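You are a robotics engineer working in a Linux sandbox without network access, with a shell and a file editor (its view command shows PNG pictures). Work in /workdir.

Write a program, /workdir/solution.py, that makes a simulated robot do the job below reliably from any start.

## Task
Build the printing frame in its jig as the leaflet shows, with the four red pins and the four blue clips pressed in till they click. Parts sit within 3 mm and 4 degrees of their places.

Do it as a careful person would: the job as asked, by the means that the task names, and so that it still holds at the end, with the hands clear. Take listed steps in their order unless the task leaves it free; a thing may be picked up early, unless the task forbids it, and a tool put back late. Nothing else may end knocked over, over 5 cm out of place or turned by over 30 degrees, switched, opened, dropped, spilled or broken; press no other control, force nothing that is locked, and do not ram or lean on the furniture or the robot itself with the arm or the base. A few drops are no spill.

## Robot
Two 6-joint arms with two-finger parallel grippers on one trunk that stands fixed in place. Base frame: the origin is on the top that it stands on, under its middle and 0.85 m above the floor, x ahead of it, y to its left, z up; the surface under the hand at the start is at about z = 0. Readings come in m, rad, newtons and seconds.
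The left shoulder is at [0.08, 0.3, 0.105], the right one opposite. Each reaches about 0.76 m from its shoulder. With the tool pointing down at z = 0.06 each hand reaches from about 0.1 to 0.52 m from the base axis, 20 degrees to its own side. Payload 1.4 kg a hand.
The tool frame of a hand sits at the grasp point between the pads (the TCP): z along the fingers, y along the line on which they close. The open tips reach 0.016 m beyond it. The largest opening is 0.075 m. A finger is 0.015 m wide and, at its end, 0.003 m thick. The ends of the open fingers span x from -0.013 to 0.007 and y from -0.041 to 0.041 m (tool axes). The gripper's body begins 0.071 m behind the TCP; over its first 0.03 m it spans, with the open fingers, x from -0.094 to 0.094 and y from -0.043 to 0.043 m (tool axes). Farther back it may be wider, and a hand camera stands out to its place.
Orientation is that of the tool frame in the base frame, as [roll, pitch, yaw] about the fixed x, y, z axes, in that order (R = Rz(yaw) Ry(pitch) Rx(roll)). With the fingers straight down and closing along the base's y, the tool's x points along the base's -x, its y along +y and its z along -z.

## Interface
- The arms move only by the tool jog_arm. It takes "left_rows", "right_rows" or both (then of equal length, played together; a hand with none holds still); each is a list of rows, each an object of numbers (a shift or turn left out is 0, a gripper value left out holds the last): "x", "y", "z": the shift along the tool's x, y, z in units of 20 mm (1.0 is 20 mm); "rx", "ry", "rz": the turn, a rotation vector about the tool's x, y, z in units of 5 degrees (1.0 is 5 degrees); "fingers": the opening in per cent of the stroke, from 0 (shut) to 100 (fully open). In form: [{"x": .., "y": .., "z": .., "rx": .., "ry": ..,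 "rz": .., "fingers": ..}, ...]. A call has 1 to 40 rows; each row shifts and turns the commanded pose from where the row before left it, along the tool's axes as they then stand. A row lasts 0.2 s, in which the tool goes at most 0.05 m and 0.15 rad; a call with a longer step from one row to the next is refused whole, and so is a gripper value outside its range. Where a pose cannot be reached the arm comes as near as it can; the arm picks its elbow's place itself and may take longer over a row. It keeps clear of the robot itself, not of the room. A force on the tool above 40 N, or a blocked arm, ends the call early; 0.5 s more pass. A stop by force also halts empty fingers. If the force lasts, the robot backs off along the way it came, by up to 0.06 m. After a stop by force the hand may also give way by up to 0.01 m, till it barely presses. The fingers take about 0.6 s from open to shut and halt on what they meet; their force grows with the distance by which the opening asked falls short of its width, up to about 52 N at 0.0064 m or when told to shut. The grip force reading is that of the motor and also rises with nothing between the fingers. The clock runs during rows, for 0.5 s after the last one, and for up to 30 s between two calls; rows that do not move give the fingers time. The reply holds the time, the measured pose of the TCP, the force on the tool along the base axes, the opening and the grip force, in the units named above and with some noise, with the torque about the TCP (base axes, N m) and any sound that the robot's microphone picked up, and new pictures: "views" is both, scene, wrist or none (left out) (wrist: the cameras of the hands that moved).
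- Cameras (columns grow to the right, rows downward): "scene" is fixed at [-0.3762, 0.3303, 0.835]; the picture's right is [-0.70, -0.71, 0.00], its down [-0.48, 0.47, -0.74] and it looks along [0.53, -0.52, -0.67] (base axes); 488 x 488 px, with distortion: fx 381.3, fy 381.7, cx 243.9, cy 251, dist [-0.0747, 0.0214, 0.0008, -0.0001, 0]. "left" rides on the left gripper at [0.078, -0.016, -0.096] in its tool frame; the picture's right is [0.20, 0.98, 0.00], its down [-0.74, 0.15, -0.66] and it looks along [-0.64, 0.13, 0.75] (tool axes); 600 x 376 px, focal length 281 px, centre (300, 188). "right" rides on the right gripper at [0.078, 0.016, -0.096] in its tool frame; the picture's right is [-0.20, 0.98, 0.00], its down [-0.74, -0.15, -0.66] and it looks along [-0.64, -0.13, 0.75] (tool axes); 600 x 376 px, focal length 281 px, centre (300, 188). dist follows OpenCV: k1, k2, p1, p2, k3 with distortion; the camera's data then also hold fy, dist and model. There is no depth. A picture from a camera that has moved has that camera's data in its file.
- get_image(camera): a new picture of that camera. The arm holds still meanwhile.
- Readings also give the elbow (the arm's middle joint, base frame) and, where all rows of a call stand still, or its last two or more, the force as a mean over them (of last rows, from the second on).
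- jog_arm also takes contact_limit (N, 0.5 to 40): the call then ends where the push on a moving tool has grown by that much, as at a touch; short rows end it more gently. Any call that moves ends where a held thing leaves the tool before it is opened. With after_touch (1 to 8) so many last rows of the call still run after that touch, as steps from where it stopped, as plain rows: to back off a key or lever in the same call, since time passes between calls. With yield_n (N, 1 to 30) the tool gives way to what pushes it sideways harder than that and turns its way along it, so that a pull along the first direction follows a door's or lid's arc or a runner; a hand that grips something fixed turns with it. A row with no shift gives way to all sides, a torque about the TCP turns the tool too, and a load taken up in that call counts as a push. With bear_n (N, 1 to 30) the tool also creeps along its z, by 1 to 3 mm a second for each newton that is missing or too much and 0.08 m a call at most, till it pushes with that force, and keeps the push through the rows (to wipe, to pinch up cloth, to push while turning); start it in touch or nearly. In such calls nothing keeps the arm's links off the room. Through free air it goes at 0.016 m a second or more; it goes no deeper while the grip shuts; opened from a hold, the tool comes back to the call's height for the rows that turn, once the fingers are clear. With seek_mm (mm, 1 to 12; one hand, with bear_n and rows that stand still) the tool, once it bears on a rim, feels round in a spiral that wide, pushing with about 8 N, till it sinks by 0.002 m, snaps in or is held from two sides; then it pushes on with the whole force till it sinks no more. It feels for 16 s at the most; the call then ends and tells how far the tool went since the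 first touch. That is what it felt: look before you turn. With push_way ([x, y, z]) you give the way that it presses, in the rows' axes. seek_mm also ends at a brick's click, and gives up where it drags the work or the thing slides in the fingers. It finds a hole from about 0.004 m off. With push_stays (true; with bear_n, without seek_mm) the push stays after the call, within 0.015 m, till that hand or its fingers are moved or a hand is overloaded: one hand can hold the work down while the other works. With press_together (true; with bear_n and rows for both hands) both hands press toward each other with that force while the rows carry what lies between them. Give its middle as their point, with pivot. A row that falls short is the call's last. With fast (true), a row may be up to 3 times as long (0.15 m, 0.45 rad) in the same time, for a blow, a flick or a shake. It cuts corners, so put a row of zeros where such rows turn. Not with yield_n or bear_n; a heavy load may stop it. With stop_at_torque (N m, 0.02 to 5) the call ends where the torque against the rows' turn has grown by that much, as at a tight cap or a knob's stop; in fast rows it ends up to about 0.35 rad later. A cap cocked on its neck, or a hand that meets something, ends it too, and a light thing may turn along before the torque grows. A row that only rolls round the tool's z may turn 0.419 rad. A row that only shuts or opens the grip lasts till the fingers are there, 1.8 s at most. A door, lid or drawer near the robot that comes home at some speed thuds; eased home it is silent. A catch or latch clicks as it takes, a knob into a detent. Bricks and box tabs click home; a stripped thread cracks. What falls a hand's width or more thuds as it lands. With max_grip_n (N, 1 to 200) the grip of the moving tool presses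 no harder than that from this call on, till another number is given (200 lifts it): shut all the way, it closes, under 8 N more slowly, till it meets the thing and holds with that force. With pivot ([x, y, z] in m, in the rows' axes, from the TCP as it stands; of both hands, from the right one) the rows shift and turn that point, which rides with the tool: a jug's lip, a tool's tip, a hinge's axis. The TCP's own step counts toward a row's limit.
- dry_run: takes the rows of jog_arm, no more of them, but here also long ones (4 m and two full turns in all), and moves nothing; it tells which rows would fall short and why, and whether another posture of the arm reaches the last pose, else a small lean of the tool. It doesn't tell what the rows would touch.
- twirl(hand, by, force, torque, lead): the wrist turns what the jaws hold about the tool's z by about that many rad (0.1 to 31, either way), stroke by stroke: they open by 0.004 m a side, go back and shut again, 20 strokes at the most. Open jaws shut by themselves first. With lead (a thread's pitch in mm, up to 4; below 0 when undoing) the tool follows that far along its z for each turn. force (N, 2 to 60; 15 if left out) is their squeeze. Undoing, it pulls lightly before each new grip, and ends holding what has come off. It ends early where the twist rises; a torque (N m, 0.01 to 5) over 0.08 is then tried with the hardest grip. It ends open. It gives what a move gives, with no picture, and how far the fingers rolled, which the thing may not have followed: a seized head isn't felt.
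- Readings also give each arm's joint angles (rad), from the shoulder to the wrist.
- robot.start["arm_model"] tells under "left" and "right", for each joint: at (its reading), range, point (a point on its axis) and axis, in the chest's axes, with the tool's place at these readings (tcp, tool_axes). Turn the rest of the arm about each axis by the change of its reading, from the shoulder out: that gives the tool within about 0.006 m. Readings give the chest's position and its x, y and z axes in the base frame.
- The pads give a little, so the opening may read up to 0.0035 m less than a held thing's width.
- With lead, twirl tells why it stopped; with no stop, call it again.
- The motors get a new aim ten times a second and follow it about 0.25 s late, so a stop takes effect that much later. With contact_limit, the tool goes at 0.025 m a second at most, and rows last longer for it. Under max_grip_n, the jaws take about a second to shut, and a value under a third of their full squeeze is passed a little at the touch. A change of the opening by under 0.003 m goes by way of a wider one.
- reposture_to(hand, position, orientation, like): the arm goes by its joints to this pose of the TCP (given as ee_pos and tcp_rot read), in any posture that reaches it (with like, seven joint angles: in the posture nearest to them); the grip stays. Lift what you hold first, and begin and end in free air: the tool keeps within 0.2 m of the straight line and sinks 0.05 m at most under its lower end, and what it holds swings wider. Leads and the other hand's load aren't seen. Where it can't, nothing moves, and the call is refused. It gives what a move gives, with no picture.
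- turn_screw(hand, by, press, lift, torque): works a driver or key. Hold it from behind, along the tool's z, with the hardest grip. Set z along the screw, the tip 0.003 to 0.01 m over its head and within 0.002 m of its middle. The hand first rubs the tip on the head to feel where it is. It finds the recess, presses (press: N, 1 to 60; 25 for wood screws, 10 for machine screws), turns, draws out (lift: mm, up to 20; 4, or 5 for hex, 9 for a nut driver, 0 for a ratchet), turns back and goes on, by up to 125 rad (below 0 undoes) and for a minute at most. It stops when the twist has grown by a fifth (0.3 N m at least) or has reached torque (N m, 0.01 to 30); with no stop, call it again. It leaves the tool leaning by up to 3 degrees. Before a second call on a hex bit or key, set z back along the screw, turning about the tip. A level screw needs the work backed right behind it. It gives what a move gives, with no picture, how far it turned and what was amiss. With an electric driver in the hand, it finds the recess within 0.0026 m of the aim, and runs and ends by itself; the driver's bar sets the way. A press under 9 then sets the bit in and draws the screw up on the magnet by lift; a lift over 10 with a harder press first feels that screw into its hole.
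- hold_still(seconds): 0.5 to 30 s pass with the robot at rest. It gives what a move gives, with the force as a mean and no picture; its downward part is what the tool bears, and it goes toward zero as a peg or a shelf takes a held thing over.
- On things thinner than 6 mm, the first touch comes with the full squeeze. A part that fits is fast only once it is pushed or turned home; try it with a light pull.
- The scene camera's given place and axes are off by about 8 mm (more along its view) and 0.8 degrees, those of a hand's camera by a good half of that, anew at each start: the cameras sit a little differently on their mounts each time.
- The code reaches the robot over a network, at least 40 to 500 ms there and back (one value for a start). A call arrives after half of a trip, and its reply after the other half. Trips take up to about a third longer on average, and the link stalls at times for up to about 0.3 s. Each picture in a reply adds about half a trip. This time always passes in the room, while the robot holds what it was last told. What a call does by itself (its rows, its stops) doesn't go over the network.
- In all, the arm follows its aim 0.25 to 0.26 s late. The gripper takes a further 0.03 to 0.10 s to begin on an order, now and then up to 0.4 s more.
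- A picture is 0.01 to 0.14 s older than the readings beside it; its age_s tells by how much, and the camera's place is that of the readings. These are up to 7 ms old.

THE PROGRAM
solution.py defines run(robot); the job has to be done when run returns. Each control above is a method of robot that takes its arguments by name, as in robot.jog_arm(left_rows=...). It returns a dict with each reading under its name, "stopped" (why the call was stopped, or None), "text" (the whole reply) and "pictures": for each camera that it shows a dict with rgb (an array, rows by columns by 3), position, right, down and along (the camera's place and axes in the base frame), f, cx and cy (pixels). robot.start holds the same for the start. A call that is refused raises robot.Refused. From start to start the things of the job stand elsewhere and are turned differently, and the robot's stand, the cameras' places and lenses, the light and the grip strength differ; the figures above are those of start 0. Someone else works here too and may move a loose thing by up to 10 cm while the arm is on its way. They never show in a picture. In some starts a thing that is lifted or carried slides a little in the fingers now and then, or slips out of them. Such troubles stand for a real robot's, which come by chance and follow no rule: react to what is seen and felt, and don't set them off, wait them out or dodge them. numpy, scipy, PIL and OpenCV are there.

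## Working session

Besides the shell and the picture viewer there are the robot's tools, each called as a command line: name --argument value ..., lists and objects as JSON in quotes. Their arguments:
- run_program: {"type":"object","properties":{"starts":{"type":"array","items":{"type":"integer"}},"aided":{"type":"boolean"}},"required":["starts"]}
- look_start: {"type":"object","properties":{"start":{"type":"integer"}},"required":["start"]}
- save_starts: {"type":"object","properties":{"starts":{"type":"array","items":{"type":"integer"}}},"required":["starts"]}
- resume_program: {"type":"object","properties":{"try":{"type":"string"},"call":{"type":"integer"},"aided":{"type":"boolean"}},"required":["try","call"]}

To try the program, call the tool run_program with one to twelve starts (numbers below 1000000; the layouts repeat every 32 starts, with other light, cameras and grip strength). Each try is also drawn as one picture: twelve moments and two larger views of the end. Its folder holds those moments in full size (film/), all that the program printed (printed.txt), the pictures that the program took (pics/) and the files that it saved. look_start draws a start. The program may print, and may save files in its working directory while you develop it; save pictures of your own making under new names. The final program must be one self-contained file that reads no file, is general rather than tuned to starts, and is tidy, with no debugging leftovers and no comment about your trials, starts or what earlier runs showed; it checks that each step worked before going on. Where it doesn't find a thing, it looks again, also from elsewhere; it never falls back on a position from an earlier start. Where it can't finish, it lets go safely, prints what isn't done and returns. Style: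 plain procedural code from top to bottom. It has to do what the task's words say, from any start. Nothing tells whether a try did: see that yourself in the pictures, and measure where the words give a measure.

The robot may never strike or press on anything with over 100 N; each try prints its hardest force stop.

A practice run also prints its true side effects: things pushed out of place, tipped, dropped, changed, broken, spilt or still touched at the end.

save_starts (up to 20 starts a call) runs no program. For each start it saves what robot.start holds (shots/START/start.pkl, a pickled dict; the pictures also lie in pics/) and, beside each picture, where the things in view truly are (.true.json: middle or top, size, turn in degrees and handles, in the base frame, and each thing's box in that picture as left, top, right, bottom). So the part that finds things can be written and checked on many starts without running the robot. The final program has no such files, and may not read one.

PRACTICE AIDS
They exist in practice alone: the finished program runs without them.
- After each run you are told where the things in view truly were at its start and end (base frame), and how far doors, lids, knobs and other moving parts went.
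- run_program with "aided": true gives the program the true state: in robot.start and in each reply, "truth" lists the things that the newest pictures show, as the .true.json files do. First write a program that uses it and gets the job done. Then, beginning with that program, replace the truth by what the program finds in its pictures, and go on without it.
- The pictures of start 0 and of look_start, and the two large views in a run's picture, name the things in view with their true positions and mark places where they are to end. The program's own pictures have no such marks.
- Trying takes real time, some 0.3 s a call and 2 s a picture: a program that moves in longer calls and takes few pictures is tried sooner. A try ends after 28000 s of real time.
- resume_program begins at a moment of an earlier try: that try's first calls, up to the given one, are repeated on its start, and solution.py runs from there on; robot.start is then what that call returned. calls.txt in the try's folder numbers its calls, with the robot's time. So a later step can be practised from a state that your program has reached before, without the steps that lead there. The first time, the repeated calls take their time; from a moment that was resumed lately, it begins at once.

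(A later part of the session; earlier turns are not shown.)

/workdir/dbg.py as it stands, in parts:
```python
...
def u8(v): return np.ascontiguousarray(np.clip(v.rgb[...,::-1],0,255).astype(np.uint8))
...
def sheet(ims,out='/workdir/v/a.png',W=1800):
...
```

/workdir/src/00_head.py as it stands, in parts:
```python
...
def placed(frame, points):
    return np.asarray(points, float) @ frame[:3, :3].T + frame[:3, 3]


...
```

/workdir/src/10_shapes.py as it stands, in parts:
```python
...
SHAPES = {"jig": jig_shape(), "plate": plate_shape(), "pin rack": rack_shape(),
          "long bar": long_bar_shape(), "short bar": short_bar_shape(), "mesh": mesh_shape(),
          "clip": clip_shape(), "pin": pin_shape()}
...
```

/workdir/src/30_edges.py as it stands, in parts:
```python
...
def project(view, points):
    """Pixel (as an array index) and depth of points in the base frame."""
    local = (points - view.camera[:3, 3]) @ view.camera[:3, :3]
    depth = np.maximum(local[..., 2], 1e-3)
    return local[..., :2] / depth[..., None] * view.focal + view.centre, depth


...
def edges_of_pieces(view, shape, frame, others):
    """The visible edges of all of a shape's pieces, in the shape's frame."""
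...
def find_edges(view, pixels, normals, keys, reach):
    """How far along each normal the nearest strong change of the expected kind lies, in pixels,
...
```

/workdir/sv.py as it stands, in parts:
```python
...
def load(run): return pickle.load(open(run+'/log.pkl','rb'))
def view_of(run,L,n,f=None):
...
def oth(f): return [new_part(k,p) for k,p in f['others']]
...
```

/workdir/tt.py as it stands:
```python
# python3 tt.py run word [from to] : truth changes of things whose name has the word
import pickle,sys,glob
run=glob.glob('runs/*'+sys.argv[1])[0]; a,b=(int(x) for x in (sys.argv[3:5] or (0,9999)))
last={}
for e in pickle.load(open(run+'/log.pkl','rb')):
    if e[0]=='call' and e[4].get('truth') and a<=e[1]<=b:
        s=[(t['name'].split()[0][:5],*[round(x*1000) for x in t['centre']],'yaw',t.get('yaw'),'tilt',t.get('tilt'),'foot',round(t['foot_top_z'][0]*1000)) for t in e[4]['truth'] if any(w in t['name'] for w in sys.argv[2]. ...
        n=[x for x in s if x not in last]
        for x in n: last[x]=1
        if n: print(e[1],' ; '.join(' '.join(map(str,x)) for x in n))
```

```bash
cd /workdir && cat devrun.py tf.sh ed.py x2.py build.py; ls runs | tail -20
```

```text
"""dev helpers appended to the built program"""
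import pickle,time,sys,os,copy
np.set_printoptions(precision=4,suppress=True,linewidth=200)
DEV=SimpleNamespace(n=0,t=0,log=[],f=None,last=None,view=None,stuck=0,cap=10)
def tr(*a):
    if DEV.f is None: DEV.f=open('trace.txt','w')
    print('%d %.0fs'%(DEV.n,DEV.t),*a,file=DEV.f,flush=True)
def mm(v,d=1): return ' '.join('%.*f'%(d,x*1000) for x in np.ravel(v))
def st(v): return mm(v[:3])+' | '+' '.join('%.1f'%(x/DEG) for x in v[3:])
class Rec:
    def __init__(s,robot): s.r=robot; s.start=robot.start; s.Refused=robot.Refused
    def __getattr__(s,n):
        if n=='r' or n.startswith('__'): raise AttributeError(n)
        def f(**k):
            r=getattr(s.r,n)(**k); DEV.n+=1; DEV.t=r.get('t',DEV.t); DEV.last=r
            DEV.log.append(('call',DEV.n,n,k,{a:b for a,b in r.items() if a!='pictures'}))
            if r.get('stopped'): tr('STOPPED',r['stopped'])
            for a in r:
                if 'hear' in a: tr('SOUND',r[a])
            if 'short by' in r['text']: tr('SHORT',[l for l in r['text'].split('\n') if 'short by' in l][0][-110:])
            return r
        return f
def save_log(): pickle.dump(DEV.log,open('log.pkl','wb'))
def slim(job):
    j=copy.copy(job); j.arms=[copy.copy(a) for a in job.arms]
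    for a in j.arms: a.robot=None; a.picture=None; a.reply=None; a.walls=None
    j.ground=np.packbits(job.ground>0) if job.ground is not None else None
    return j
class P(pickle.Pickler):
    def persistent_id(s,o):
        if isinstance(o,SimpleNamespace) and hasattr(o,'pieces'): return [k for k,v in SHAPES.items() if v is o][0]
class U(pickle.Unpickler):
    def persistent_load(s,k): return SHAPES[k]
def checkpoint(job,tag,extra=None):
    P(open('ck_%d.pkl'%DEV.n,'wb')).dump((slim(job),extra)); tr('CHECKPOINT',tag)
def unpack(path):
    job,extra=U(open(path,'rb')).load()
    job.ground=np.float32(np.unpackbits(job.ground)[:MAP_X.size].reshape(MAP_X.shape)*BOARD)
    for a in job.arms: a.walls=walls_round(job.jig.pose[:2,3])
    job.__dict__.setdefault('work',job.jig)
    for a in job.arms: a.__dict__.setdefault('sounds','')
    for p in job.parts: p.__dict__.setdefault('home',bool(p.seat))
    return job,extra
def restore(robot,path):
    job,extra=unpack(path); DEV.n=int(path.split('_')[-1][:-4])
    for a in job.arms: a.robot=robot; take_readings(a,robot.start); regain(a); a.bias*=0; a.picture=None
    return job,extra
def wrap(name,after):
    f=globals()[name]
    def g(*a,**k):
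        r=f(*a,**k); after(r,*a,**k); return r
    globals()[name]=g
def _look(v,arm):
    v.n=DEV.n; v.name=arm.name; v.gap=arm.gap
    DEV.log.append(('view',DEV.n,arm.name,dict(tool=v.tool,camera=v.camera,gap=arm.gap,readings=v.readings,way=v.way,focal=v.focal,centre=v.centre)))
def _refit(s,job,view,part,guess,*a,**k):
    tr('  fit',part.kind,'pic',view.n,'q%.2f/%d'%(s.quality,s.hits),st(between(guess,s.pose)))
    DEV.log.append(('fit',view.n,view.name,dict(kind=part.kind,guess=guess,pose=s.pose,tool=view.tool,camera=view.camera,doubt=a[0],q=s.quality,others=[(o.kind,o.pose) for o in others_than(job,part)])))
def _drive(r,arm,path,*a,**k):
    if len(path): tr('  drive',arm.name[0],len(path),'err',st(between(tool_at(arm,path[-1]),tool_of(arm))),'dq',mm(angles_of(arm)-path[-1],0),'bias',mm(arm.bias,0),'way',''.join('-0+'[int(w)+1] for w in arm.way))
def _plan(c,job,part,seats,arms):
    g=c.grasp; tr('plan',part.kind,mm(middle(part),0),'tilt %.0f'%(tilt_of(part.pose)/DEG),c.arm.name,'cost %.1f'%c.cost,'skew %.0f'%(length(between(g.pose,g.held)[3:])/DEG),'tooltilt %.0f'%(180-tilt_of(part.pose@g.pose)/DEG),'open',mm(g.opening,0),len(c.goals))
wrap('look',_look); wrap('refit',_refit); wrap('drive',_drive); wrap('plan',_plan)
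wrap('measure_grip',lambda r,job,arm,view: tr('  grip gap',mm(arm.gap),'mid',mm(placed(arm.grip,arm.load.shape.middle))))
wrap('sight_goal',lambda t,job,arm,goal: tr('  at',st(between(t,tool_of(arm)@arm.grip))))
wrap('sits',lambda r,kind,place,frame: tr('sits',kind,r,st(between(place,frame))))
wrap('plan_press',lambda r,job,part: tr('press',r[0].name,'tilt %.0f'%(180-tilt_of(r[1])/DEG)))
wrap('best_goal',lambda g,job,arm,seats,c: tr('goal',mm(g.pose[:3,3],0),'seat' if g.seat else 'station'))
def _send(r,arm,aims,**k):
    if k.get('rest')==2: tr('  push',mm(tool_of(arm)[:3,3]),arm.reply[arm.name+'_force'])
wrap('send',_send)
def _init(s,*a):
    Exception.__init__(s,*a); tr('STUCK',*a); DEV.stuck+=1
    if DEV.stuck>DEV.cap: print('too many:',*a); raise SystemExit
Stuck.__init__=_init
wrap('survey',lambda r,job: [tr('found',p.kind,mm(middle(p),0),'yaw %.0f tilt %.0f'%(yaw_of(p.pose)/DEG,tilt_of(p.pose)/DEG)) for p in [job.jig]+job.parts])
wrap('sight_jig',lambda s,view,guess: tr('  jig',view.n,s and 'q%.2f/%d '%(s.quality,s.hits)+st(between(guess,s.pose))))
wrap('calibrate',lambda r,job,arm,d: tr('errors',*[mm(arm.errors[s],0)+' /' for s in(AT_FOOT,ZERO,MOUNT)]))
def truth(reply,name): return [t for t in reply.get('truth',[]) if name in t['name']]

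def carry_on(robot,job,seats=None,until=None):
    try:
        for kind in PLACES:
            done=sum(p.home for p in stock(job,kind))
            if done==KINDS[kind].count: continue
            if not seats or seats[0].kind!=kind: seats=seats_for(job,kind)[done:]
            while seats:
                fill_seat(job,seats); seats=seats[1:]; checkpoint(job,kind,seats)
            if kind==until: break
        else: press_again(job)
    except (Stuck,robot.Refused) as e: print('GAVE UP',e)
    finish(job)
#!/bin/bash
# tf.sh RUN [from] [to] : short trace
grep -v " drive\|  jig\|found\|fit jig\|fit frame\|grip gap\|  fit\|push" runs/*$1/trace.txt | awk -v a=${2:-0} -v b=${3:-9999} '$1>=a && $1<=b' | cut -c1-${W:-110}
def sub(p,*pairs):
    p=p if '.' in p else __import__('glob').glob('/workdir/src/%s*'%p)[0]
    s=open(p).read()
    for a,b in pairs:
        assert a in s,(p,a); s=s.replace(a,b)
    open(p,'w').write(s)
def cut(p,a,b,new):
    p=p if '.' in p else __import__('glob').glob('/workdir/src/%s*'%p)[0]
    s=open(p).read(); i=s.index(a); j=s.index(b,i) if b else len(s); open(p,'w').write(s[:i]+new+s[j:])
def run(robot):
    robot=Rec(robot)
    try:
        job=new_job(robot); survey(job); checkpoint(job,'survey'); carry_on(robot,job)
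    finally: save_log()
import glob,sys
s='\n\n'.join(open(f).read().rstrip()+'\n' for f in sorted(glob.glob('/workdir/src/[0-8]*.py')))
for f in sys.argv[1:]: s+='\n\n'+open(f).read()
open('/workdir/solution.py','w').write(s); compile(s,'solution.py','exec')
024_start13
024_start17
024_start18
024_start19
024_start23
024_start3
024_start5
024_start6
024_start8
025_start0
025_start17
025_start18
025_start23
025_start3
025_start5
025_start6
025_start8
026_start0
026_start1
026_start2
```

```bash
cd /workdir && ./tf.sh 025_start18 100 260 | grep -v "  at" | cut -c1-220 | head -120
```

```text
100 441s sits long bar True -0.4 0.4 -0.2 | -0.2 0.1 -0.1
102 444s sits long bar True -1.0 0.7 0.2 | 1.0 0.1 -0.1
102 444s CHECKPOINT long bar
102 444s plan short bar 359 -531 20 tilt 0 right cost 1.2 skew 0 tooltilt 0 open 46 1
103 451s plan short bar 358 -532 19 tilt 0 right cost 0.5 skew 0 tooltilt 0 open 46 1
112 465s goal 291 -370 16 seat
115 478s sits short bar True 1.1 -0.1 -0.6 | 0.1 -0.0 -0.2
117 482s sits short bar True 1.4 0.4 -1.1 | 1.4 -0.2 -0.1
117 482s CHECKPOINT short bar
117 482s plan short bar 497 -472 19 tilt 0 right cost 1.2 skew 0 tooltilt 0 open 46 1
118 490s plan short bar 498 -473 20 tilt 0 right cost 0.9 skew 0 tooltilt 0 open 46 1
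123 499s goal 294 -140 16 seat
129 518s sits short bar True -0.3 -0.7 -0.1 | -0.1 0.2 0.0
131 522s sits short bar True -0.5 -0.5 -0.6 | 0.1 0.1 0.0
131 522s CHECKPOINT short bar
131 522s plan pin 133 -152 17 tilt 0 right cost 0.8 skew 0 tooltilt 0 open 34 18
132 526s STUCK the pin is no longer where it was
134 533s plan pin 201 -49 16 tilt 0 right cost 0.8 skew 0 tooltilt 0 open 34 18
135 539s plan pin 201 -48 16 tilt 0 right cost 0.6 skew 0 tooltilt 0 open 34 18
140 548s goal 377 -372 27 seat
146 565s sits pin True 0.9 -0.4 -0.4 | 0.3 -0.5 -0.0
148 568s SOUND snap
151 573s CHECKPOINT pin
151 573s plan pin 513 30 18 tilt 5 right cost 3.4 skew 0 tooltilt 25 open 34 18
153 583s STUCK the pin is no longer where it was
161 621s plan pin 542 24 5 tilt 75 right cost 19.6 skew 0 tooltilt 31 open 26 306
166 654s plan pin 541 25 8 tilt 73 right cost 17.8 skew 0 tooltilt 30 open 26 306
175 674s goal 471 -211 9 station
181 690s plan pin 455 -215 10 tilt 90 right cost 8.1 skew 0 tooltilt 35 open 34 18
182 695s plan pin 456 -216 7 tilt 90 right cost 8.3 skew 0 tooltilt 35 open 34 18
187 704s goal 207 -368 27 seat
198 733s sits pin True -2.2 -2.0 4.5 | -0.8 0.0 -1.1
201 740s plan pin 213 -371 47 tilt 1 right cost 1.2 skew 0 tooltilt 10 open 34 18
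202 743s STUCK the pin is no longer where it was
204 750s plan pin 249 -313 24 tilt 90 right cost 17.9 skew 10 tooltilt 23 open 29 306
205 765s plan pin 248 -313 25 tilt 88 right cost 19.4 skew 10 tooltilt 10 open 29 306
211 783s goal 332 -587 17 station
215 796s plan pin 321 -577 18 tilt 90 right cost 8.1 skew 0 tooltilt 35 open 34 18
216 802s plan pin 322 -575 16 tilt 91 right cost 8.4 skew 0 tooltilt 36 open 34 18
220 809s goal 208 -369 27 seat
227 829s sits pin True -0.7 -2.9 5.5 | -2.7 0.1 -0.0
230 836s plan pin 213 -371 48 tilt 3 right cost 1.2 skew 0 tooltilt 11 open 34 18
231 839s STUCK the pin is no longer where it was
238 876s plan pin 56 -132 7 tilt 75 right cost 6.2 skew 0 tooltilt 25 open 34 18
239 888s plan pin 56 -131 8 tilt 74 right cost 5.6 skew 0 tooltilt 24 open 34 18
246 899s goal 208 -369 27 seat
259 935s sits pin True 0.1 0.5 0.9 | 1.0 -0.2 0.2
```

```bash
cd /workdir && sed -n '1,2000p' runs/025_start18/trace.txt | awk '$1>=131 && $1<=136' | cut -c1-200; sed -n '1,2000p' runs/025_start18/trace.txt | awk '$1>=187 && $1<=203' | cut -c1-200; python3 tt.py 025_start18 pin 0 260; cat sv.py | head -40
```

```text
131 522s   drive r 7 err -0.4 -0.8 -1.1 | 0.2 0.3 0.3 dq -3 4 -8 10 -1 2 bias -1 -4 -2 3 2 -0 way ---+-+
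131 522s   fit jig pic 131 q0.94/69 -0.3 0.2 0.0 | 0.1 0.0 0.0
131 522s   fit short bar pic 131 q0.97/242 -0.3 0.7 0.2 | 0.2 -0.0 0.0
131 522s sits short bar True -0.5 -0.5 -0.6 | 0.1 0.1 0.0
131 522s   fit short bar pic 131 q0.96/240 0.2 -0.1 -0.0 | 0.0 -0.0 -0.0
131 522s CHECKPOINT short bar
131 522s plan pin 133 -152 17 tilt 0 right cost 0.8 skew 0 tooltilt 0 open 34 18
132 526s   drive r 13 err 0.5 2.0 0.1 | -0.1 -0.2 -0.1 dq 10 2 -2 -3 -2 9 bias -4 -4 -2 4 2 -3 way +++--+
132 526s   fit pin pic 132 q0.07/5 1.6 -2.4 0.5 | 5.5 1.2 0.2
132 526s STUCK the pin is no longer where it was
133 530s   drive r 10 err -0.1 -1.2 -0.1 | 0.2 0.0 0.1 dq -3 -1 1 4 -1 -2 bias -3 -4 -2 3 2 -2 way -+-+++
134 533s   drive r 8 err 0.3 1.1 -2.4 | -0.5 -0.1 2.0 dq -4 -9 -4 5 1 32 bias -2 -2 -1 2 1 -2 way +-+--+
134 533s plan pin 201 -49 16 tilt 0 right cost 0.8 skew 0 tooltilt 0 open 34 18
135 539s   drive r 16 err -1.8 0.5 -0.7 | -0.3 -0.1 0.1 dq -5 1 -4 -1 2 -3 bias -1 -2 0 2 1 -2 way -++---
135 539s   fit pin pic 135 q0.94/37 -0.2 0.7 0.0 | 0.5 -0.4 -0.0
135 539s plan pin 201 -48 16 tilt 0 right cost 0.6 skew 0 tooltilt 0 open 34 18
136 541s   drive r 6 err -1.4 -0.6 -0.3 | -0.0 0.0 -0.1 dq -5 2 -3 2 1 -7 bias 0 -3 1 2 1 -0 way +++--+
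187 704s   drive r 7 err 0.6 -0.3 -0.3 | 0.1 -0.0 -0.2 dq 0 -3 4 -1 -2 -3 bias 1 -1 2 -4 -0 -1 way ---++-
187 704s   fit pin pic 187 q1.00/23 0.1 0.1 -0.5 | -0.6 0.1 0.0
187 704s   grip gap 16.6 mid -8.0 -0.1 16.3
187 704s goal 207 -368 27 seat
189 718s   drive r 58 err 1.5 0.8 -1.4 | -0.2 -0.1 -0.2 dq 0 -8 -6 8 1 1 bias 1 2 3 -6 -0 -1 way -++-+-
189 718s   fit pin pic 189 q0.71/15 1.7 -11.3 -5.8 | -15.7 -0.9 0.8
189 718s   grip gap 16.6 mid -9.1 -1.5 25.6
189 718s   fit jig pic 189 q0.98/87 -2.0 -1.5 -0.1 | -0.1 0.2 0.1
189 718s   fit short bar pic 189 q0.83/138 0.1 0.3 0.0 | 0.0 -0.0 0.3
189 718s   at 3.1 -10.6 27.5 | -15.6 -0.9 0.3
190 721s   drive r 11 err 0.1 1.1 -0.1 | -0.1 -0.1 -0.3 dq 3 3 -3 -4 0 -1 bias 0 1 4 -4 -0 -1 way +----+
190 721s   fit pin pic 190 q0.80/16 1.2 0.6 -0.6 | 0.4 -0.5 0.4
190 721s   grip gap 16.6 mid -9.9 -1.1 25.8
190 721s   fit jig pic 190 q0.96/55 -1.4 -3.4 1.0 | 0.1 0.0 0.1
190 721s   fit short bar pic 190 q0.77/97 -0.1 0.0 0.0 | 0.0 -0.0 0.1
190 721s   at -1.0 2.5 16.0 | 0.4 1.0 -0.2
191 722s   drive r 2 err 1.0 -1.2 -0.2 | 0.4 -0.1 -0.1 dq 5 -3 -3 8 -3 2 bias -1 1 5 -6 0 -1 way ++-+++
192 724s   drive r 2 err -0.2 1.5 0.5 | -0.3 -0.1 0.2 dq 3 -1 1 -9 1 11 bias -2 2 5 -4 0 -1 way -++-++
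193 725s   drive r 2 err 1.2 -0.1 0.4 | 0.0 0.3 0.2 dq 4 -2 2 -0 5 8 bias -3 2 4 -4 0 -3 way -+-++-
194 726s   drive r 2 err 1.5 0.7 0.4 | -0.2 0.3 0.1 dq 6 -3 2 -4 8 10 bias -5 3 4 -4 -2 -5 way -+-+--
195 728s   drive r 2 err -0.1 -0.6 0.3 | 0.1 -0.0 0.1 dq 1 -2 2 1 -1 1 bias -5 3 3 -4 -1 -6 way -+-+--
196 729s   drive r 2 err -0.3 -1.4 -0.1 | 0.1 -0.0 -0.1 dq -4 -1 1 5 -2 -9 bias -5 4 3 -4 -1 -6 way -+-+--
197 730s   drive r 2 err 0.1 -0.1 -0.7 | 0.3 0.0 -0.2 dq -1 5 -5 6 -2 -7 bias -4 2 4 -6 -1 -4 way ++--++
198 733s   drive r 10 err 4.7 1.7 -4.0 | -0.6 0.8 0.5 dq -2 -12 -11 20 17 9 bias -4 2 4 -6 -1 -4 way -++-++
198 733s   fit pin pic 198 q0.79/15 1.1 0.0 -0.3 | 0.1 -0.5 0.3
198 733s   grip gap 16.6 mid -10.1 -1.0 26.0
198 733s   fit jig pic 198 q0.95/49 -1.0 -1.4 -0.7 | 0.0 0.2 0.3
198 733s   fit short bar pic 198 q1.00/99 1.3 0.1 0.0 | 0.0 0.0 0.1
198 733s   at -2.2 -2.0 4.5 | -0.8 0.0 -1.1
198 733s sits pin True -2.2 -2.0 4.5 | -0.8 0.0 -1.1
200 736s   drive r 7 err 0.8 -0.2 0.5 | 0.1 0.1 0.2 dq 5 -1 1 -1 2 7 bias -6 2 4 -5 -1 -6 way +--+++
200 736s   fit jig pic 200 q1.00/72 -0.5 -1.8 0.4 | -0.0 0.1 0.2
200 736s   fit pin pic 200 q0.27/8 -0.1 7.7 2.8 | -3.0 0.6 0.0
201 740s   drive r 7 err -0.0 -0.6 -0.2 | 0.2 0.3 0.3 dq -4 4 -1 5 1 -1 bias -5 1 4 -7 -1 -6 way ++-+--
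201 740s   fit jig pic 201 q1.00/52 -0.9 -2.2 0.3 | 0.1 0.0 0.0
201 740s   fit pin pic 201 q0.21/7 2.1 7.2 3.1 | -2.8 0.8 0.0
201 740s plan pin 213 -371 47 tilt 1 right cost 1.2 skew 0 tooltilt 10 open 34 18
202 743s   drive r 11 err -2.8 2.5 -3.2 | -1.4 -1.2 0.1 dq -5 -15 -5 -11 0 1 bias -4 5 5 -4 -1 -6 way +----+
202 743s   fit pin pic 202 q0.24/8 3.0 0.8 -0.5 | -2.0 8.4 0.0
202 743s STUCK the pin is no longer where it was
203 746s   drive r 6 err -1.4 0.7 2.7 | 0.6 0.2 -0.1 dq 7 13 1 -5 -5 1 bias -5 2 5 -2 -0 -7 way ---++-
1 red 152 -149 17 yaw 67.0 tilt 0 foot 0 ; red 219 -44 17 yaw 67.0 tilt 0 foot 0 ; red 197 159 17 yaw -38.0 tilt 0 foot 0 ; red 529 36 17 yaw -67.0 tilt 0 foot 0
132 red 73 -129 7 yaw 73.0 tilt 75 foot -7
140 red 218 -46 50 yaw 67.0 tilt 1 foot 33
141 red 396 -366 76 yaw 46.0 tilt 2 foot 59
143 red 398 -364 63 yaw 46.0 tilt 1 foot 46
144 red 398 -365 61 yaw 46.0 tilt 1 foot 44
145 red 397 -366 60 yaw 46.0 tilt 1 foot 44
146 red 397 -367 44 yaw 45.0 tilt 1 foot 27
147 red 397 -366 41 yaw 45.0 tilt 1 foot 24
148 red 397 -366 36 yaw 45.0 tilt 1 foot 19
152 red 558 30 7 yaw 69.0 tilt 74 foot -7
153 red 558 30 7 yaw 70.0 tilt 75 foot -7
174 red 558 30 7 yaw 73.0 tilt 75 foot -7
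175 red 540 27 36 yaw 70.0 tilt 76 foot 22
176 red 474 -211 25 yaw -94.0 tilt 93 foot 14
177 red 474 -210 11 yaw -93.0 tilt 92 foot 1
178 red 475 -210 9 yaw -83.0 tilt 92 foot -2
186 red 476 -210 10 yaw -83.0 tilt 92 foot -1
187 red 473 -211 43 yaw -81.0 tilt 91 foot 32
188 red 258 -423 87 yaw -134.0 tilt 22 foot 67
189 red 225 -364 76 yaw -161.0 tilt 2 foot 60
190 red 222 -370 68 yaw -162.0 tilt 18 foot 49
191 red 225 -367 71 yaw -162.0 tilt 17 foot 52
192 red 226 -370 70 yaw -162.0 tilt 17 foot 51
193 red 226 -368 71 yaw -162.0 tilt 17 foot 52
194 red 226 -367 71 yaw -162.0 tilt 17 foot 52
195 red 224 -367 70 yaw -161.0 tilt 17 foot 51
196 red 223 -366 70 yaw -161.0 tilt 17 foot 51
197 red 224 -369 70 yaw -162.0 tilt 17 foot 51
198 red 398 -366 36 yaw 45.0 tilt 1 foot 19 ; red 227 -369 56 yaw -163.0 tilt 16 foot 37
199 red 268 -309 25 yaw -28.0 tilt 91 foot 14
209 red 268 -309 25 yaw -28.0 tilt 92 foot 14
210 red 268 -308 26 yaw -27.0 tilt 92 foot 15
211 red 271 -310 55 yaw -27.0 tilt 92 foot 45
212 red 341 -570 32 yaw -134.0 tilt 93 foot 22
213 red 342 -571 19 yaw -134.0 tilt 92 foot 9
214 red 343 -569 17 yaw -134.0 tilt 91 foot 5
220 red 340 -569 52 yaw -134.0 tilt 91 foot 40
221 red 227 -364 76 yaw 142.0 tilt 0 foot 60
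222 red 227 -364 76 yaw 142.0 tilt 0 foot 59
223 red 224 -368 66 yaw 142.0 tilt 11 foot 47
224 red 227 -367 70 yaw 141.0 tilt 11 foot 52
225 red 227 -367 71 yaw 141.0 tilt 11 foot 52
226 red 226 -367 70 yaw 141.0 tilt 11 foot 52
227 red 227 -368 56 yaw 141.0 tilt 11 foot 38
228 red 314 -306 23 yaw -165.0 tilt 75 foot 7
229 red 345 -280 23 yaw -76.0 tilt 75 foot 7
245 red 73 -129 8 yaw 74.0 tilt 74 foot -6
246 red 75 -132 42 yaw 74.0 tilt 74 foot 27
247 red 265 -187 118 yaw -57.0 tilt 63 foot 99
248 red 231 -362 90 yaw 116.0 tilt 2 foot 73
249 red 229 -364 73 yaw 112.0 tilt 0 foot 57
250 red 228 -365 59 yaw 112.0 tilt 1 foot 42
251 red 229 -363 59 yaw 112.0 tilt 1 foot 42
252 red 229 -364 60 yaw 112.0 tilt 1 foot 43
253 red 228 -363 59 yaw 112.0 tilt 1 foot 43
255 red 227 -364 59 yaw 112.0 tilt 1 foot 42
256 red 229 -363 61 yaw 112.0 tilt 0 foot 44
257 red 229 -366 60 yaw 111.0 tilt 1 foot 43
258 red 227 -365 59 yaw 112.0 tilt 1 foot 42
259 red 228 -364 42 yaw 112.0 tilt 1 foot 26
# python3 sv.py run pic[,pic..] [scale] : overlays of the fits made in these pictures
from dbg import *
def load(run): return pickle.load(open(run+'/log.pkl','rb'))
def view_of(run,L,n,f=None):
    e=[e for e in L if e[0]=='view' and e[1]==n][0]; d=e[3]
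    fs=sorted(glob.glob(run+'/pics/*.png'),key=lambda f:int(f.split('/')[-1].split('_')[0])); ns=[x[1] for x in L if x[0]=='call' and x[3].get('views')=='wrist']
    p=fs[ns.index(n)-len(ns)]
    v=SimpleNamespace(rgb=cv2.imread(p)[...,::-1].copy(),keyed={},name=e[2],side=1 if e[2]=='left' else -1,n=n,**d)
    v.hand=[walls_of(q) for q in finger_parts(v.gap)+[box_corners(HAND_BODY[0])]]
    developed(v)
    if f: v.tool,v.camera=f['tool'],f['camera']
    return v
def oth(f): return [new_part(k,p) for k,p in f['others']]
def overlay(run,L,n,s=2,which='pose'):
    v=view_of(run,L,n); im=cv2.resize(u8(v),None,fx=s,fy=s,interpolation=cv2.INTER_CUBIC)
    for e in L:
        if e[0]=='fit' and e[1]==n:
            f=e[3]; v.tool,v.camera=f['tool'],f['camera']; p,nn,k,_=edges_of_pieces(v,SHAPES[f['kind']],f[which],oth(f))
            if not len(p): continue
            px,_=project(v,placed(f[which],p)); m,t,_=find_edges(v,px,nn,k,2)
            for a,mm,tt in zip(px,m,t):
                c=(0,255,0) if tt>.5 and abs(mm)<.9 else (255,0,255) if tt>.5 else (255,255,0)
                cv2.circle(im,tuple(((a+.5)*s*16-8).astype(int)),18,c,-1,cv2.LINE_AA,4)
    cv2.putText(im,run[5:]+' '+str(n),(5,20),0,.6,(255,255,255)); return im
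if __name__=='__main__':
    ims=[]; s=1.5; which='pose'; a=sys.argv[1:]
    if a[0][0]=='-': s=float(a[0][1:]); a=a[1:]
    if a[0]=='guess': which='guess'; a=a[1:]
    for run,ns in zip(a[::2],a[1::2]):
        run=glob.glob('runs/*'+run)[0]; L=load(run); ims+=[overlay(run,L,int(n),s,which) for n in ns.split(',')]
    sheet(ims,W=int(min(len(ims),max(1,1800//int(600*s)))*600*s))
```

```bash
cd /workdir && export OMP_NUM_THREADS=1 && python3 sv.py -1.5 025_start18 187,189,132,153
```

```text
(no output)
```

View /workdir/v/a.png

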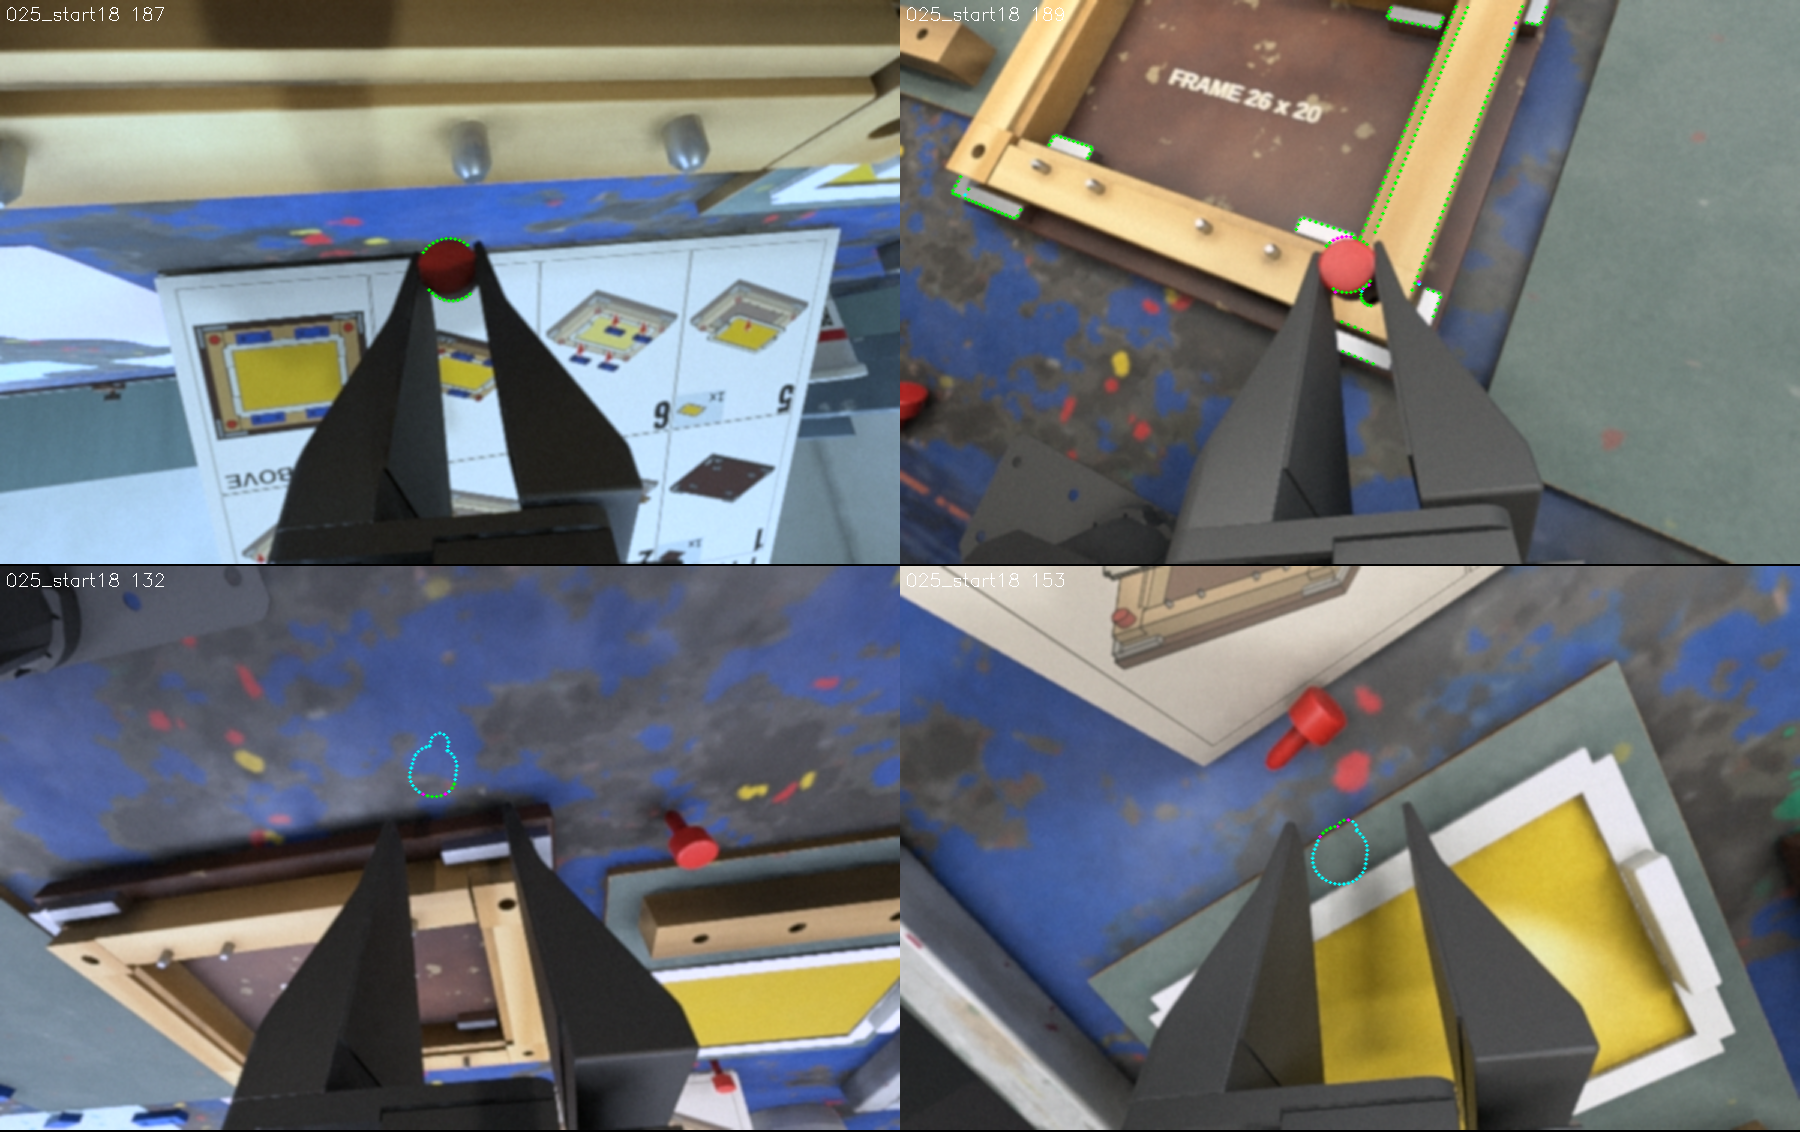

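```bash
cd /workdir && export OMP_NUM_THREADS=1 && cat > zv.py <<'EOF'
# python3 zv.py run pic[,pic] kind : zoomed guess / fit overlays round the part
from sv import *
run=glob.glob('runs/*'+sys.argv[1])[0]; L=load(run); ims=[]; kind=sys.argv[3]; R=int(sys.argv[4]) if len(sys.argv)>4 else 36
for n in map(int,sys.argv[2].split(',')):
    v=view_of(run,L,n)
    for e in L:
        if e[0]=='fit' and e[1]==n and e[3]['kind']==kind:
            f=e[3]; v.tool,v.camera=f['tool'],f['camera']
            c=project(v,placed(f['guess'],SHAPES[kind].middle if kind!='pin' else (0,0,.025)))[0].astype(int); s=360/(2*R)
            for which in('guess','pose'):
                M=np.array([[s,0,-(c[0]-R)*s+(s-1)/2],[0,s,-(c[1]-R)*s+(s-1)/2]]); im=cv2.warpAffine(u8(v),M,(360,360),flags=cv2.INTER_CUBIC)
                p,nn,k,_=edges_of_pieces(v,SHAPES[kind],f[which],oth(f))
                if len(p):
                    px,_=project(v,placed(f[which],p)); m,t,_=find_edges(v,px,nn,k,2)
                    for a,mm,tt in zip(px,m,t):
                        col=(0,255,0) if tt>.5 and abs(mm)<.9 else (255,0,255) if tt>.5 else (255,255,0)
                        cv2.circle(im,tuple(((M[:,:2]@a+M[:,2])*16).astype(int)),30,col,-1,cv2.LINE_AA,4)
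                cv2.putText(im,'%d %s'%(n,which),(5,20),0,.6,(255,255,255)); ims.append(im)
sheet(ims,W=360*min(4,len(ims)))
EOF
python3 zv.py 025_start18 187,189,190,220,222,223 pin; awk '$1>=220 && $1<=231' runs/025_start18/trace.txt | grep "pin"
```

```text
220 809s   fit pin pic 220 q0.89/17 0.2 0.4 0.0 | -0.2 0.0 0.1
222 819s   fit pin pic 222 q0.80/16 0.4 -8.5 -5.5 | -11.0 0.9 -0.4
223 822s   fit pin pic 223 q0.74/14 1.1 -0.2 -0.7 | -0.6 -0.4 0.4
227 829s   fit pin pic 227 q0.84/16 1.2 -1.1 -0.3 | -2.0 -0.5 0.4
227 829s sits pin True -0.7 -2.9 5.5 | -2.7 0.1 -0.0
229 832s   fit pin pic 229 q0.27/7 -0.3 -7.6 2.1 | 2.7 -0.1 -0.0
230 836s   fit pin pic 230 q0.24/8 2.3 6.5 3.0 | -2.5 0.9 -0.0
230 836s plan pin 213 -371 48 tilt 3 right cost 1.2 skew 0 tooltilt 11 open 34 18
231 839s   fit pin pic 231 q0.24/8 3.1 0.8 -0.5 | -1.9 8.8 0.0
231 839s STUCK the pin is no longer where it was
```

View /workdir/v/a.png

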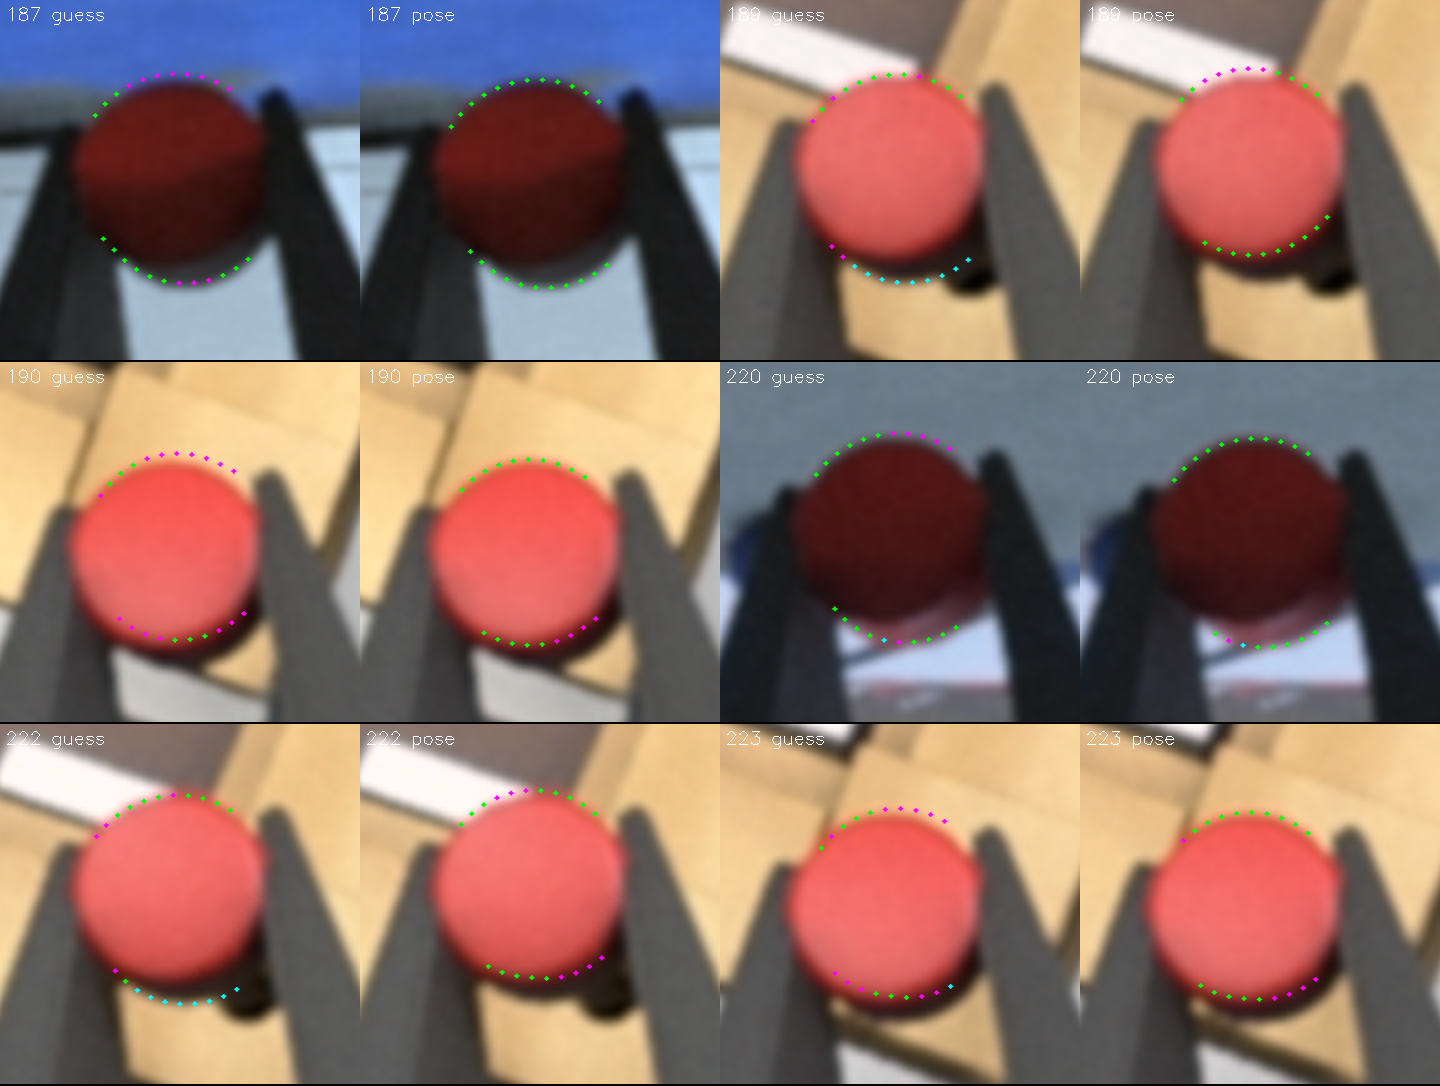

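```bash
cd /workdir && cat ev.py dbg.py tt.py
```

```text
from sv import *
import json,time
from t7 import NAMES
src=open('devrun.py').read(); exec(src[src.index('class U('):src.index('def restore')]); exec(src[src.index('def mm('):src.index('class Rec')])
def true_parts(n):
    T=json.load(open(f'shots/{n%32}/pics/000_scene.true.json'))['things']
    return [(NAMES[t['name']],np.array(t['centre']),t['yaw'],t['tilt']) for t in T if t['name'] in NAMES]
def survey_views(run,job,L,upto):
    V=[]
    for e in L:
        if e[0]=='view' and e[1]<=upto:
            v=view_of(run,L,e[1]); V.append(aim_view(job.arms[e[2]=='left'],v))
    return V
def first_ck(run): return sorted(glob.glob(run+'/ck_*.pkl'),key=lambda f:int(f.split('_')[-1][:-4]))[0]
def compare(run,parts):
    T=true_parts(int(run.split('start')[1])); D=[]
    for k,c,y,t in T:
        c2=[p for p in parts if p.kind==k]
        D.append(min([(length(middle(p)-c),i,p) for i,p in enumerate(c2)] or [(9,0,None)]))
    off=np.median([middle(p)-c for (d,_,p),(k,c,y,t) in zip(D,T) if d<.03],0); o=[]; used=[]
    for (d,_,p),(k,c,y,t) in zip(D,T):
        if d>.03: o.append('MISS %s %s t%d'%(k,c[:2],t)); continue
        used.append(id(p)); e=middle(p)-c-off; dy=((yaw_of(p.pose)/DEG-y+180)%360-180) if 'bar' in k else 0; dt=tilt_of(p.pose)/DEG-t
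        if length(e)>.005 or abs(dy)>3 or abs(dt)>5: o.append('OFF %s %s e %s yaw %.0f tilt %.0f/%d'%(k,c[:2],mm(e,0),dy,dt+t,t))
    o+=['EXTRA %s %s'%(p.kind,middle(p)) for p in parts if id(p) not in used and p.kind!='pin rack']
    if not [p for p in parts if p.kind=='pin rack']: o.append('NO RACK')
    print(run[5:],'off',mm(off,0),*o,sep='\n   ')
if __name__=='__main__':
    for run in sys.argv[2:]:
        ck=first_ck(run); job,_=unpack(ck)
        if sys.argv[1]=='redo':
            L=load(run); V=survey_views(run,job,L,int(ck.split('_')[-1][:-4])); job.parts=[]; t=time.process_time()
            for kind in KINDS: job.parts+=find_parts(job,V,kind,[4*MM])[:lacking(job,kind)]
            print(len(V),'views %.0fs'%(time.process_time()-t))
        compare(run,job.parts); print('MB',__import__('resource').getrusage(0).ru_maxrss//1024)
import glob,pickle,sys,cv2,numpy as np
np.set_printoptions(precision=4,suppress=True,linewidth=170)
for _f in sorted(glob.glob('/workdir/src/[0-8]*.py')): exec(compile(open(_f).read(),_f,'exec'))
def u8(v): return np.ascontiguousarray(np.clip(v.rgb[...,::-1],0,255).astype(np.uint8))
def draw(view,items,others=(),s=3,crop=True,pad=25):
    im=cv2.resize(u8(view),None,fx=s,fy=s,interpolation=cv2.INTER_CUBIC); A=[]
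    for shape,T in items:
        p,n,k,_=edges_of_pieces(view,shape,T,others)
        if not len(p): continue
        px,_=project(view,placed(T,p)); m,t,_=find_edges(view,px,n,k,2); A.append(px)
        for a,mm,tt in zip(px,m,t):
            c=(0,255,0) if tt>.5 and abs(mm)<.9 else (255,0,255) if tt>.5 else (255,255,0)
            cv2.circle(im,tuple(((a+.5)*s*16-8).astype(int)),20,c,-1,cv2.LINE_AA,4)
    if crop and A:
        A=np.vstack(A); lo=np.maximum(A.min(0)-pad,0).astype(int)*s; hi=(A.max(0)+pad).astype(int)*s; im=im[lo[1]:hi[1],lo[0]:hi[0]]
    return im
def sheet(ims,out='/workdir/v/a.png',W=1800):
    rows=[[]];w=0
    for i in ims:
        i=i[:,:W]
        if w+i.shape[1]>W: rows.append([]);w=0
        rows[-1].append(i);w+=i.shape[1]
    R=[]
    for r in rows:
        H=max(i.shape[0] for i in r); a=np.hstack([cv2.copyMakeBorder(i,0,H-i.shape[0],0,0,0) for i in r]); R.append(cv2.copyMakeBorder(a,0,2,0,W-a.shape[1],0))
    cv2.imwrite(out,np.vstack(R))
class Replay:
    class Refused(Exception): pass
    def __init__(s,run): s.log=pickle.load(open(run+'/log.pkl','rb')); s.start=s.log[0][2]; s.i=0
    def jog_arm(s,**k):
        s.i+=1; return s.log[s.i][2]
def views_of(run):
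    """all pictures of a logged run as views, with fresh arms; way from the commanded joint path"""
    rb=Replay(run); arms={n:new_arm(rb,n) for n in('left','right')}; V=[]; lag=[]
    cmd={n:links(a,a.readings)[-1] for n,a in arms.items()}; qa={n:a.readings.copy() for n,a in arms.items()}
    for i,(nm,k,r) in enumerate(rb.log[1:],1):
        for n,a in arms.items():
            if n+'_rows' not in k: continue
            for w in k[n+'_rows']:
                cmd[n]=cmd[n]@pose([w.get(c,0)*.02 for c in 'xyz'],[w.get(c,0)*5*DEG for c in('rx','ry','rz')]); q=plain_joints(a,cmd[n])
                a.way=np.where(abs(q-qa[n])>1e-4,np.sign(q-qa[n]),a.way); qa[n]=q
            take_readings(a,r); lag.append((n,a.way.copy(),qa[n]-a.readings,a.readings.copy(),i))
            if n in (r.get('pictures') or {}):
                v=look(a); v.arm=a; v.i=i; v.reply=r; v.name=n; V.append(v)
    return arms,V,lag
# python3 tt.py run word [from to] : truth changes of things whose name has the word
import pickle,sys,glob
run=glob.glob('runs/*'+sys.argv[1])[0]; a,b=(int(x) for x in (sys.argv[3:5] or (0,9999)))
last={}
for e in pickle.load(open(run+'/log.pkl','rb')):
    if e[0]=='call' and e[4].get('truth') and a<=e[1]<=b:
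        s=[(t['name'].split()[0][:5],*[round(x*1000) for x in t['centre']],'yaw',t.get('yaw'),'tilt',t.get('tilt'),'foot',round(t['foot_top_z'][0]*1000)) for t in e[4]['truth'] if any(w in t['name'] for w in sys.argv[2].split(',')) and 'board' not in t['name']]
        n=[x for x in s if x not in last]
        for x in n: last[x]=1
        if n: print(e[1],' ; '.join(' '.join(map(str,x)) for x in n))
```

```bash
cd /workdir && cat > t28.py <<'EOF'
import pickle,sys,glob,numpy as np
run=glob.glob('runs/*'+sys.argv[1])[0]; x,y=float(sys.argv[3]),float(sys.argv[4]); o=[]
for e in pickle.load(open(run+'/log.pkl','rb')):
    if e[0]=='call' and e[4].get('truth') and e[1]<int(sys.argv[5]):
        for t in e[4]['truth']:
            if sys.argv[2] in t['name'] and np.hypot(t['centre'][0]-x,t['centre'][1]-y)<.09: o.append((e[1],[round(c*1000) for c in t['centre']],t['tilt']))
last=None
for i,(n,c,t) in enumerate(o):
    if (c,t)!=last or i==len(o)-1 or (o[i+1][1],o[i+1][2])!=last: print(n,c,t)
    last=(c,t)
EOF
python3 t28.py 025_start18 pin .529 .036 160; python3 t28.py 025_start18 pin .13 -.149 160; ls runs/025_start18 | head; cat runs/025_start18/printed.txt | tail -5; sed -n 128,156p runs/025_start18/calls.txt | cut -c1-150
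```

```text
1 [529, 36, 17] 0
151 [529, 36, 17] 0
152 [558, 30, 7] 74
153 [558, 30, 7] 75
159 [558, 30, 7] 75
1 [152, -149, 17] 0
131 [152, -149, 17] 0
132 [73, -129, 7] 75
159 [73, -129, 7] 75
calls.txt
ck_102.pkl
ck_117.pkl
ck_131.pkl
ck_151.pkl
ck_268.pkl
ck_52.pkl
ck_543.pkl
ck_79.pkl
film
too many: no way to grasp the pin was found
128 513.1 s jog_arm
129 518.0 s jog_arm
130 519.2 s jog_arm
131 521.5 s jog_arm
132 526.5 s jog_arm
133 529.6 s jog_arm
134 533.0 s jog_arm
135 539.0 s jog_arm
136 541.3 s jog_arm
137 542.6 s jog_arm
138 544.5 s jog_arm
139 545.5 s jog_arm
140 547.8 s jog_arm
141 556.7 s jog_arm
142 557.5 s jog_arm
143 559.4 s jog_arm
144 560.8 s jog_arm
145 562.0 s jog_arm
146 564.9 s jog_arm
147 566.5 s jog_arm
148 568.0 s jog_arm
149 569.7 s jog_arm
150 570.8 s jog_arm
151 573.0 s jog_arm
152 582.3 s jog_arm
153 583.2 s jog_arm
154 584.4 s jog_arm
155 585.6 s jog_arm
156 594.6 s jog_arm
```

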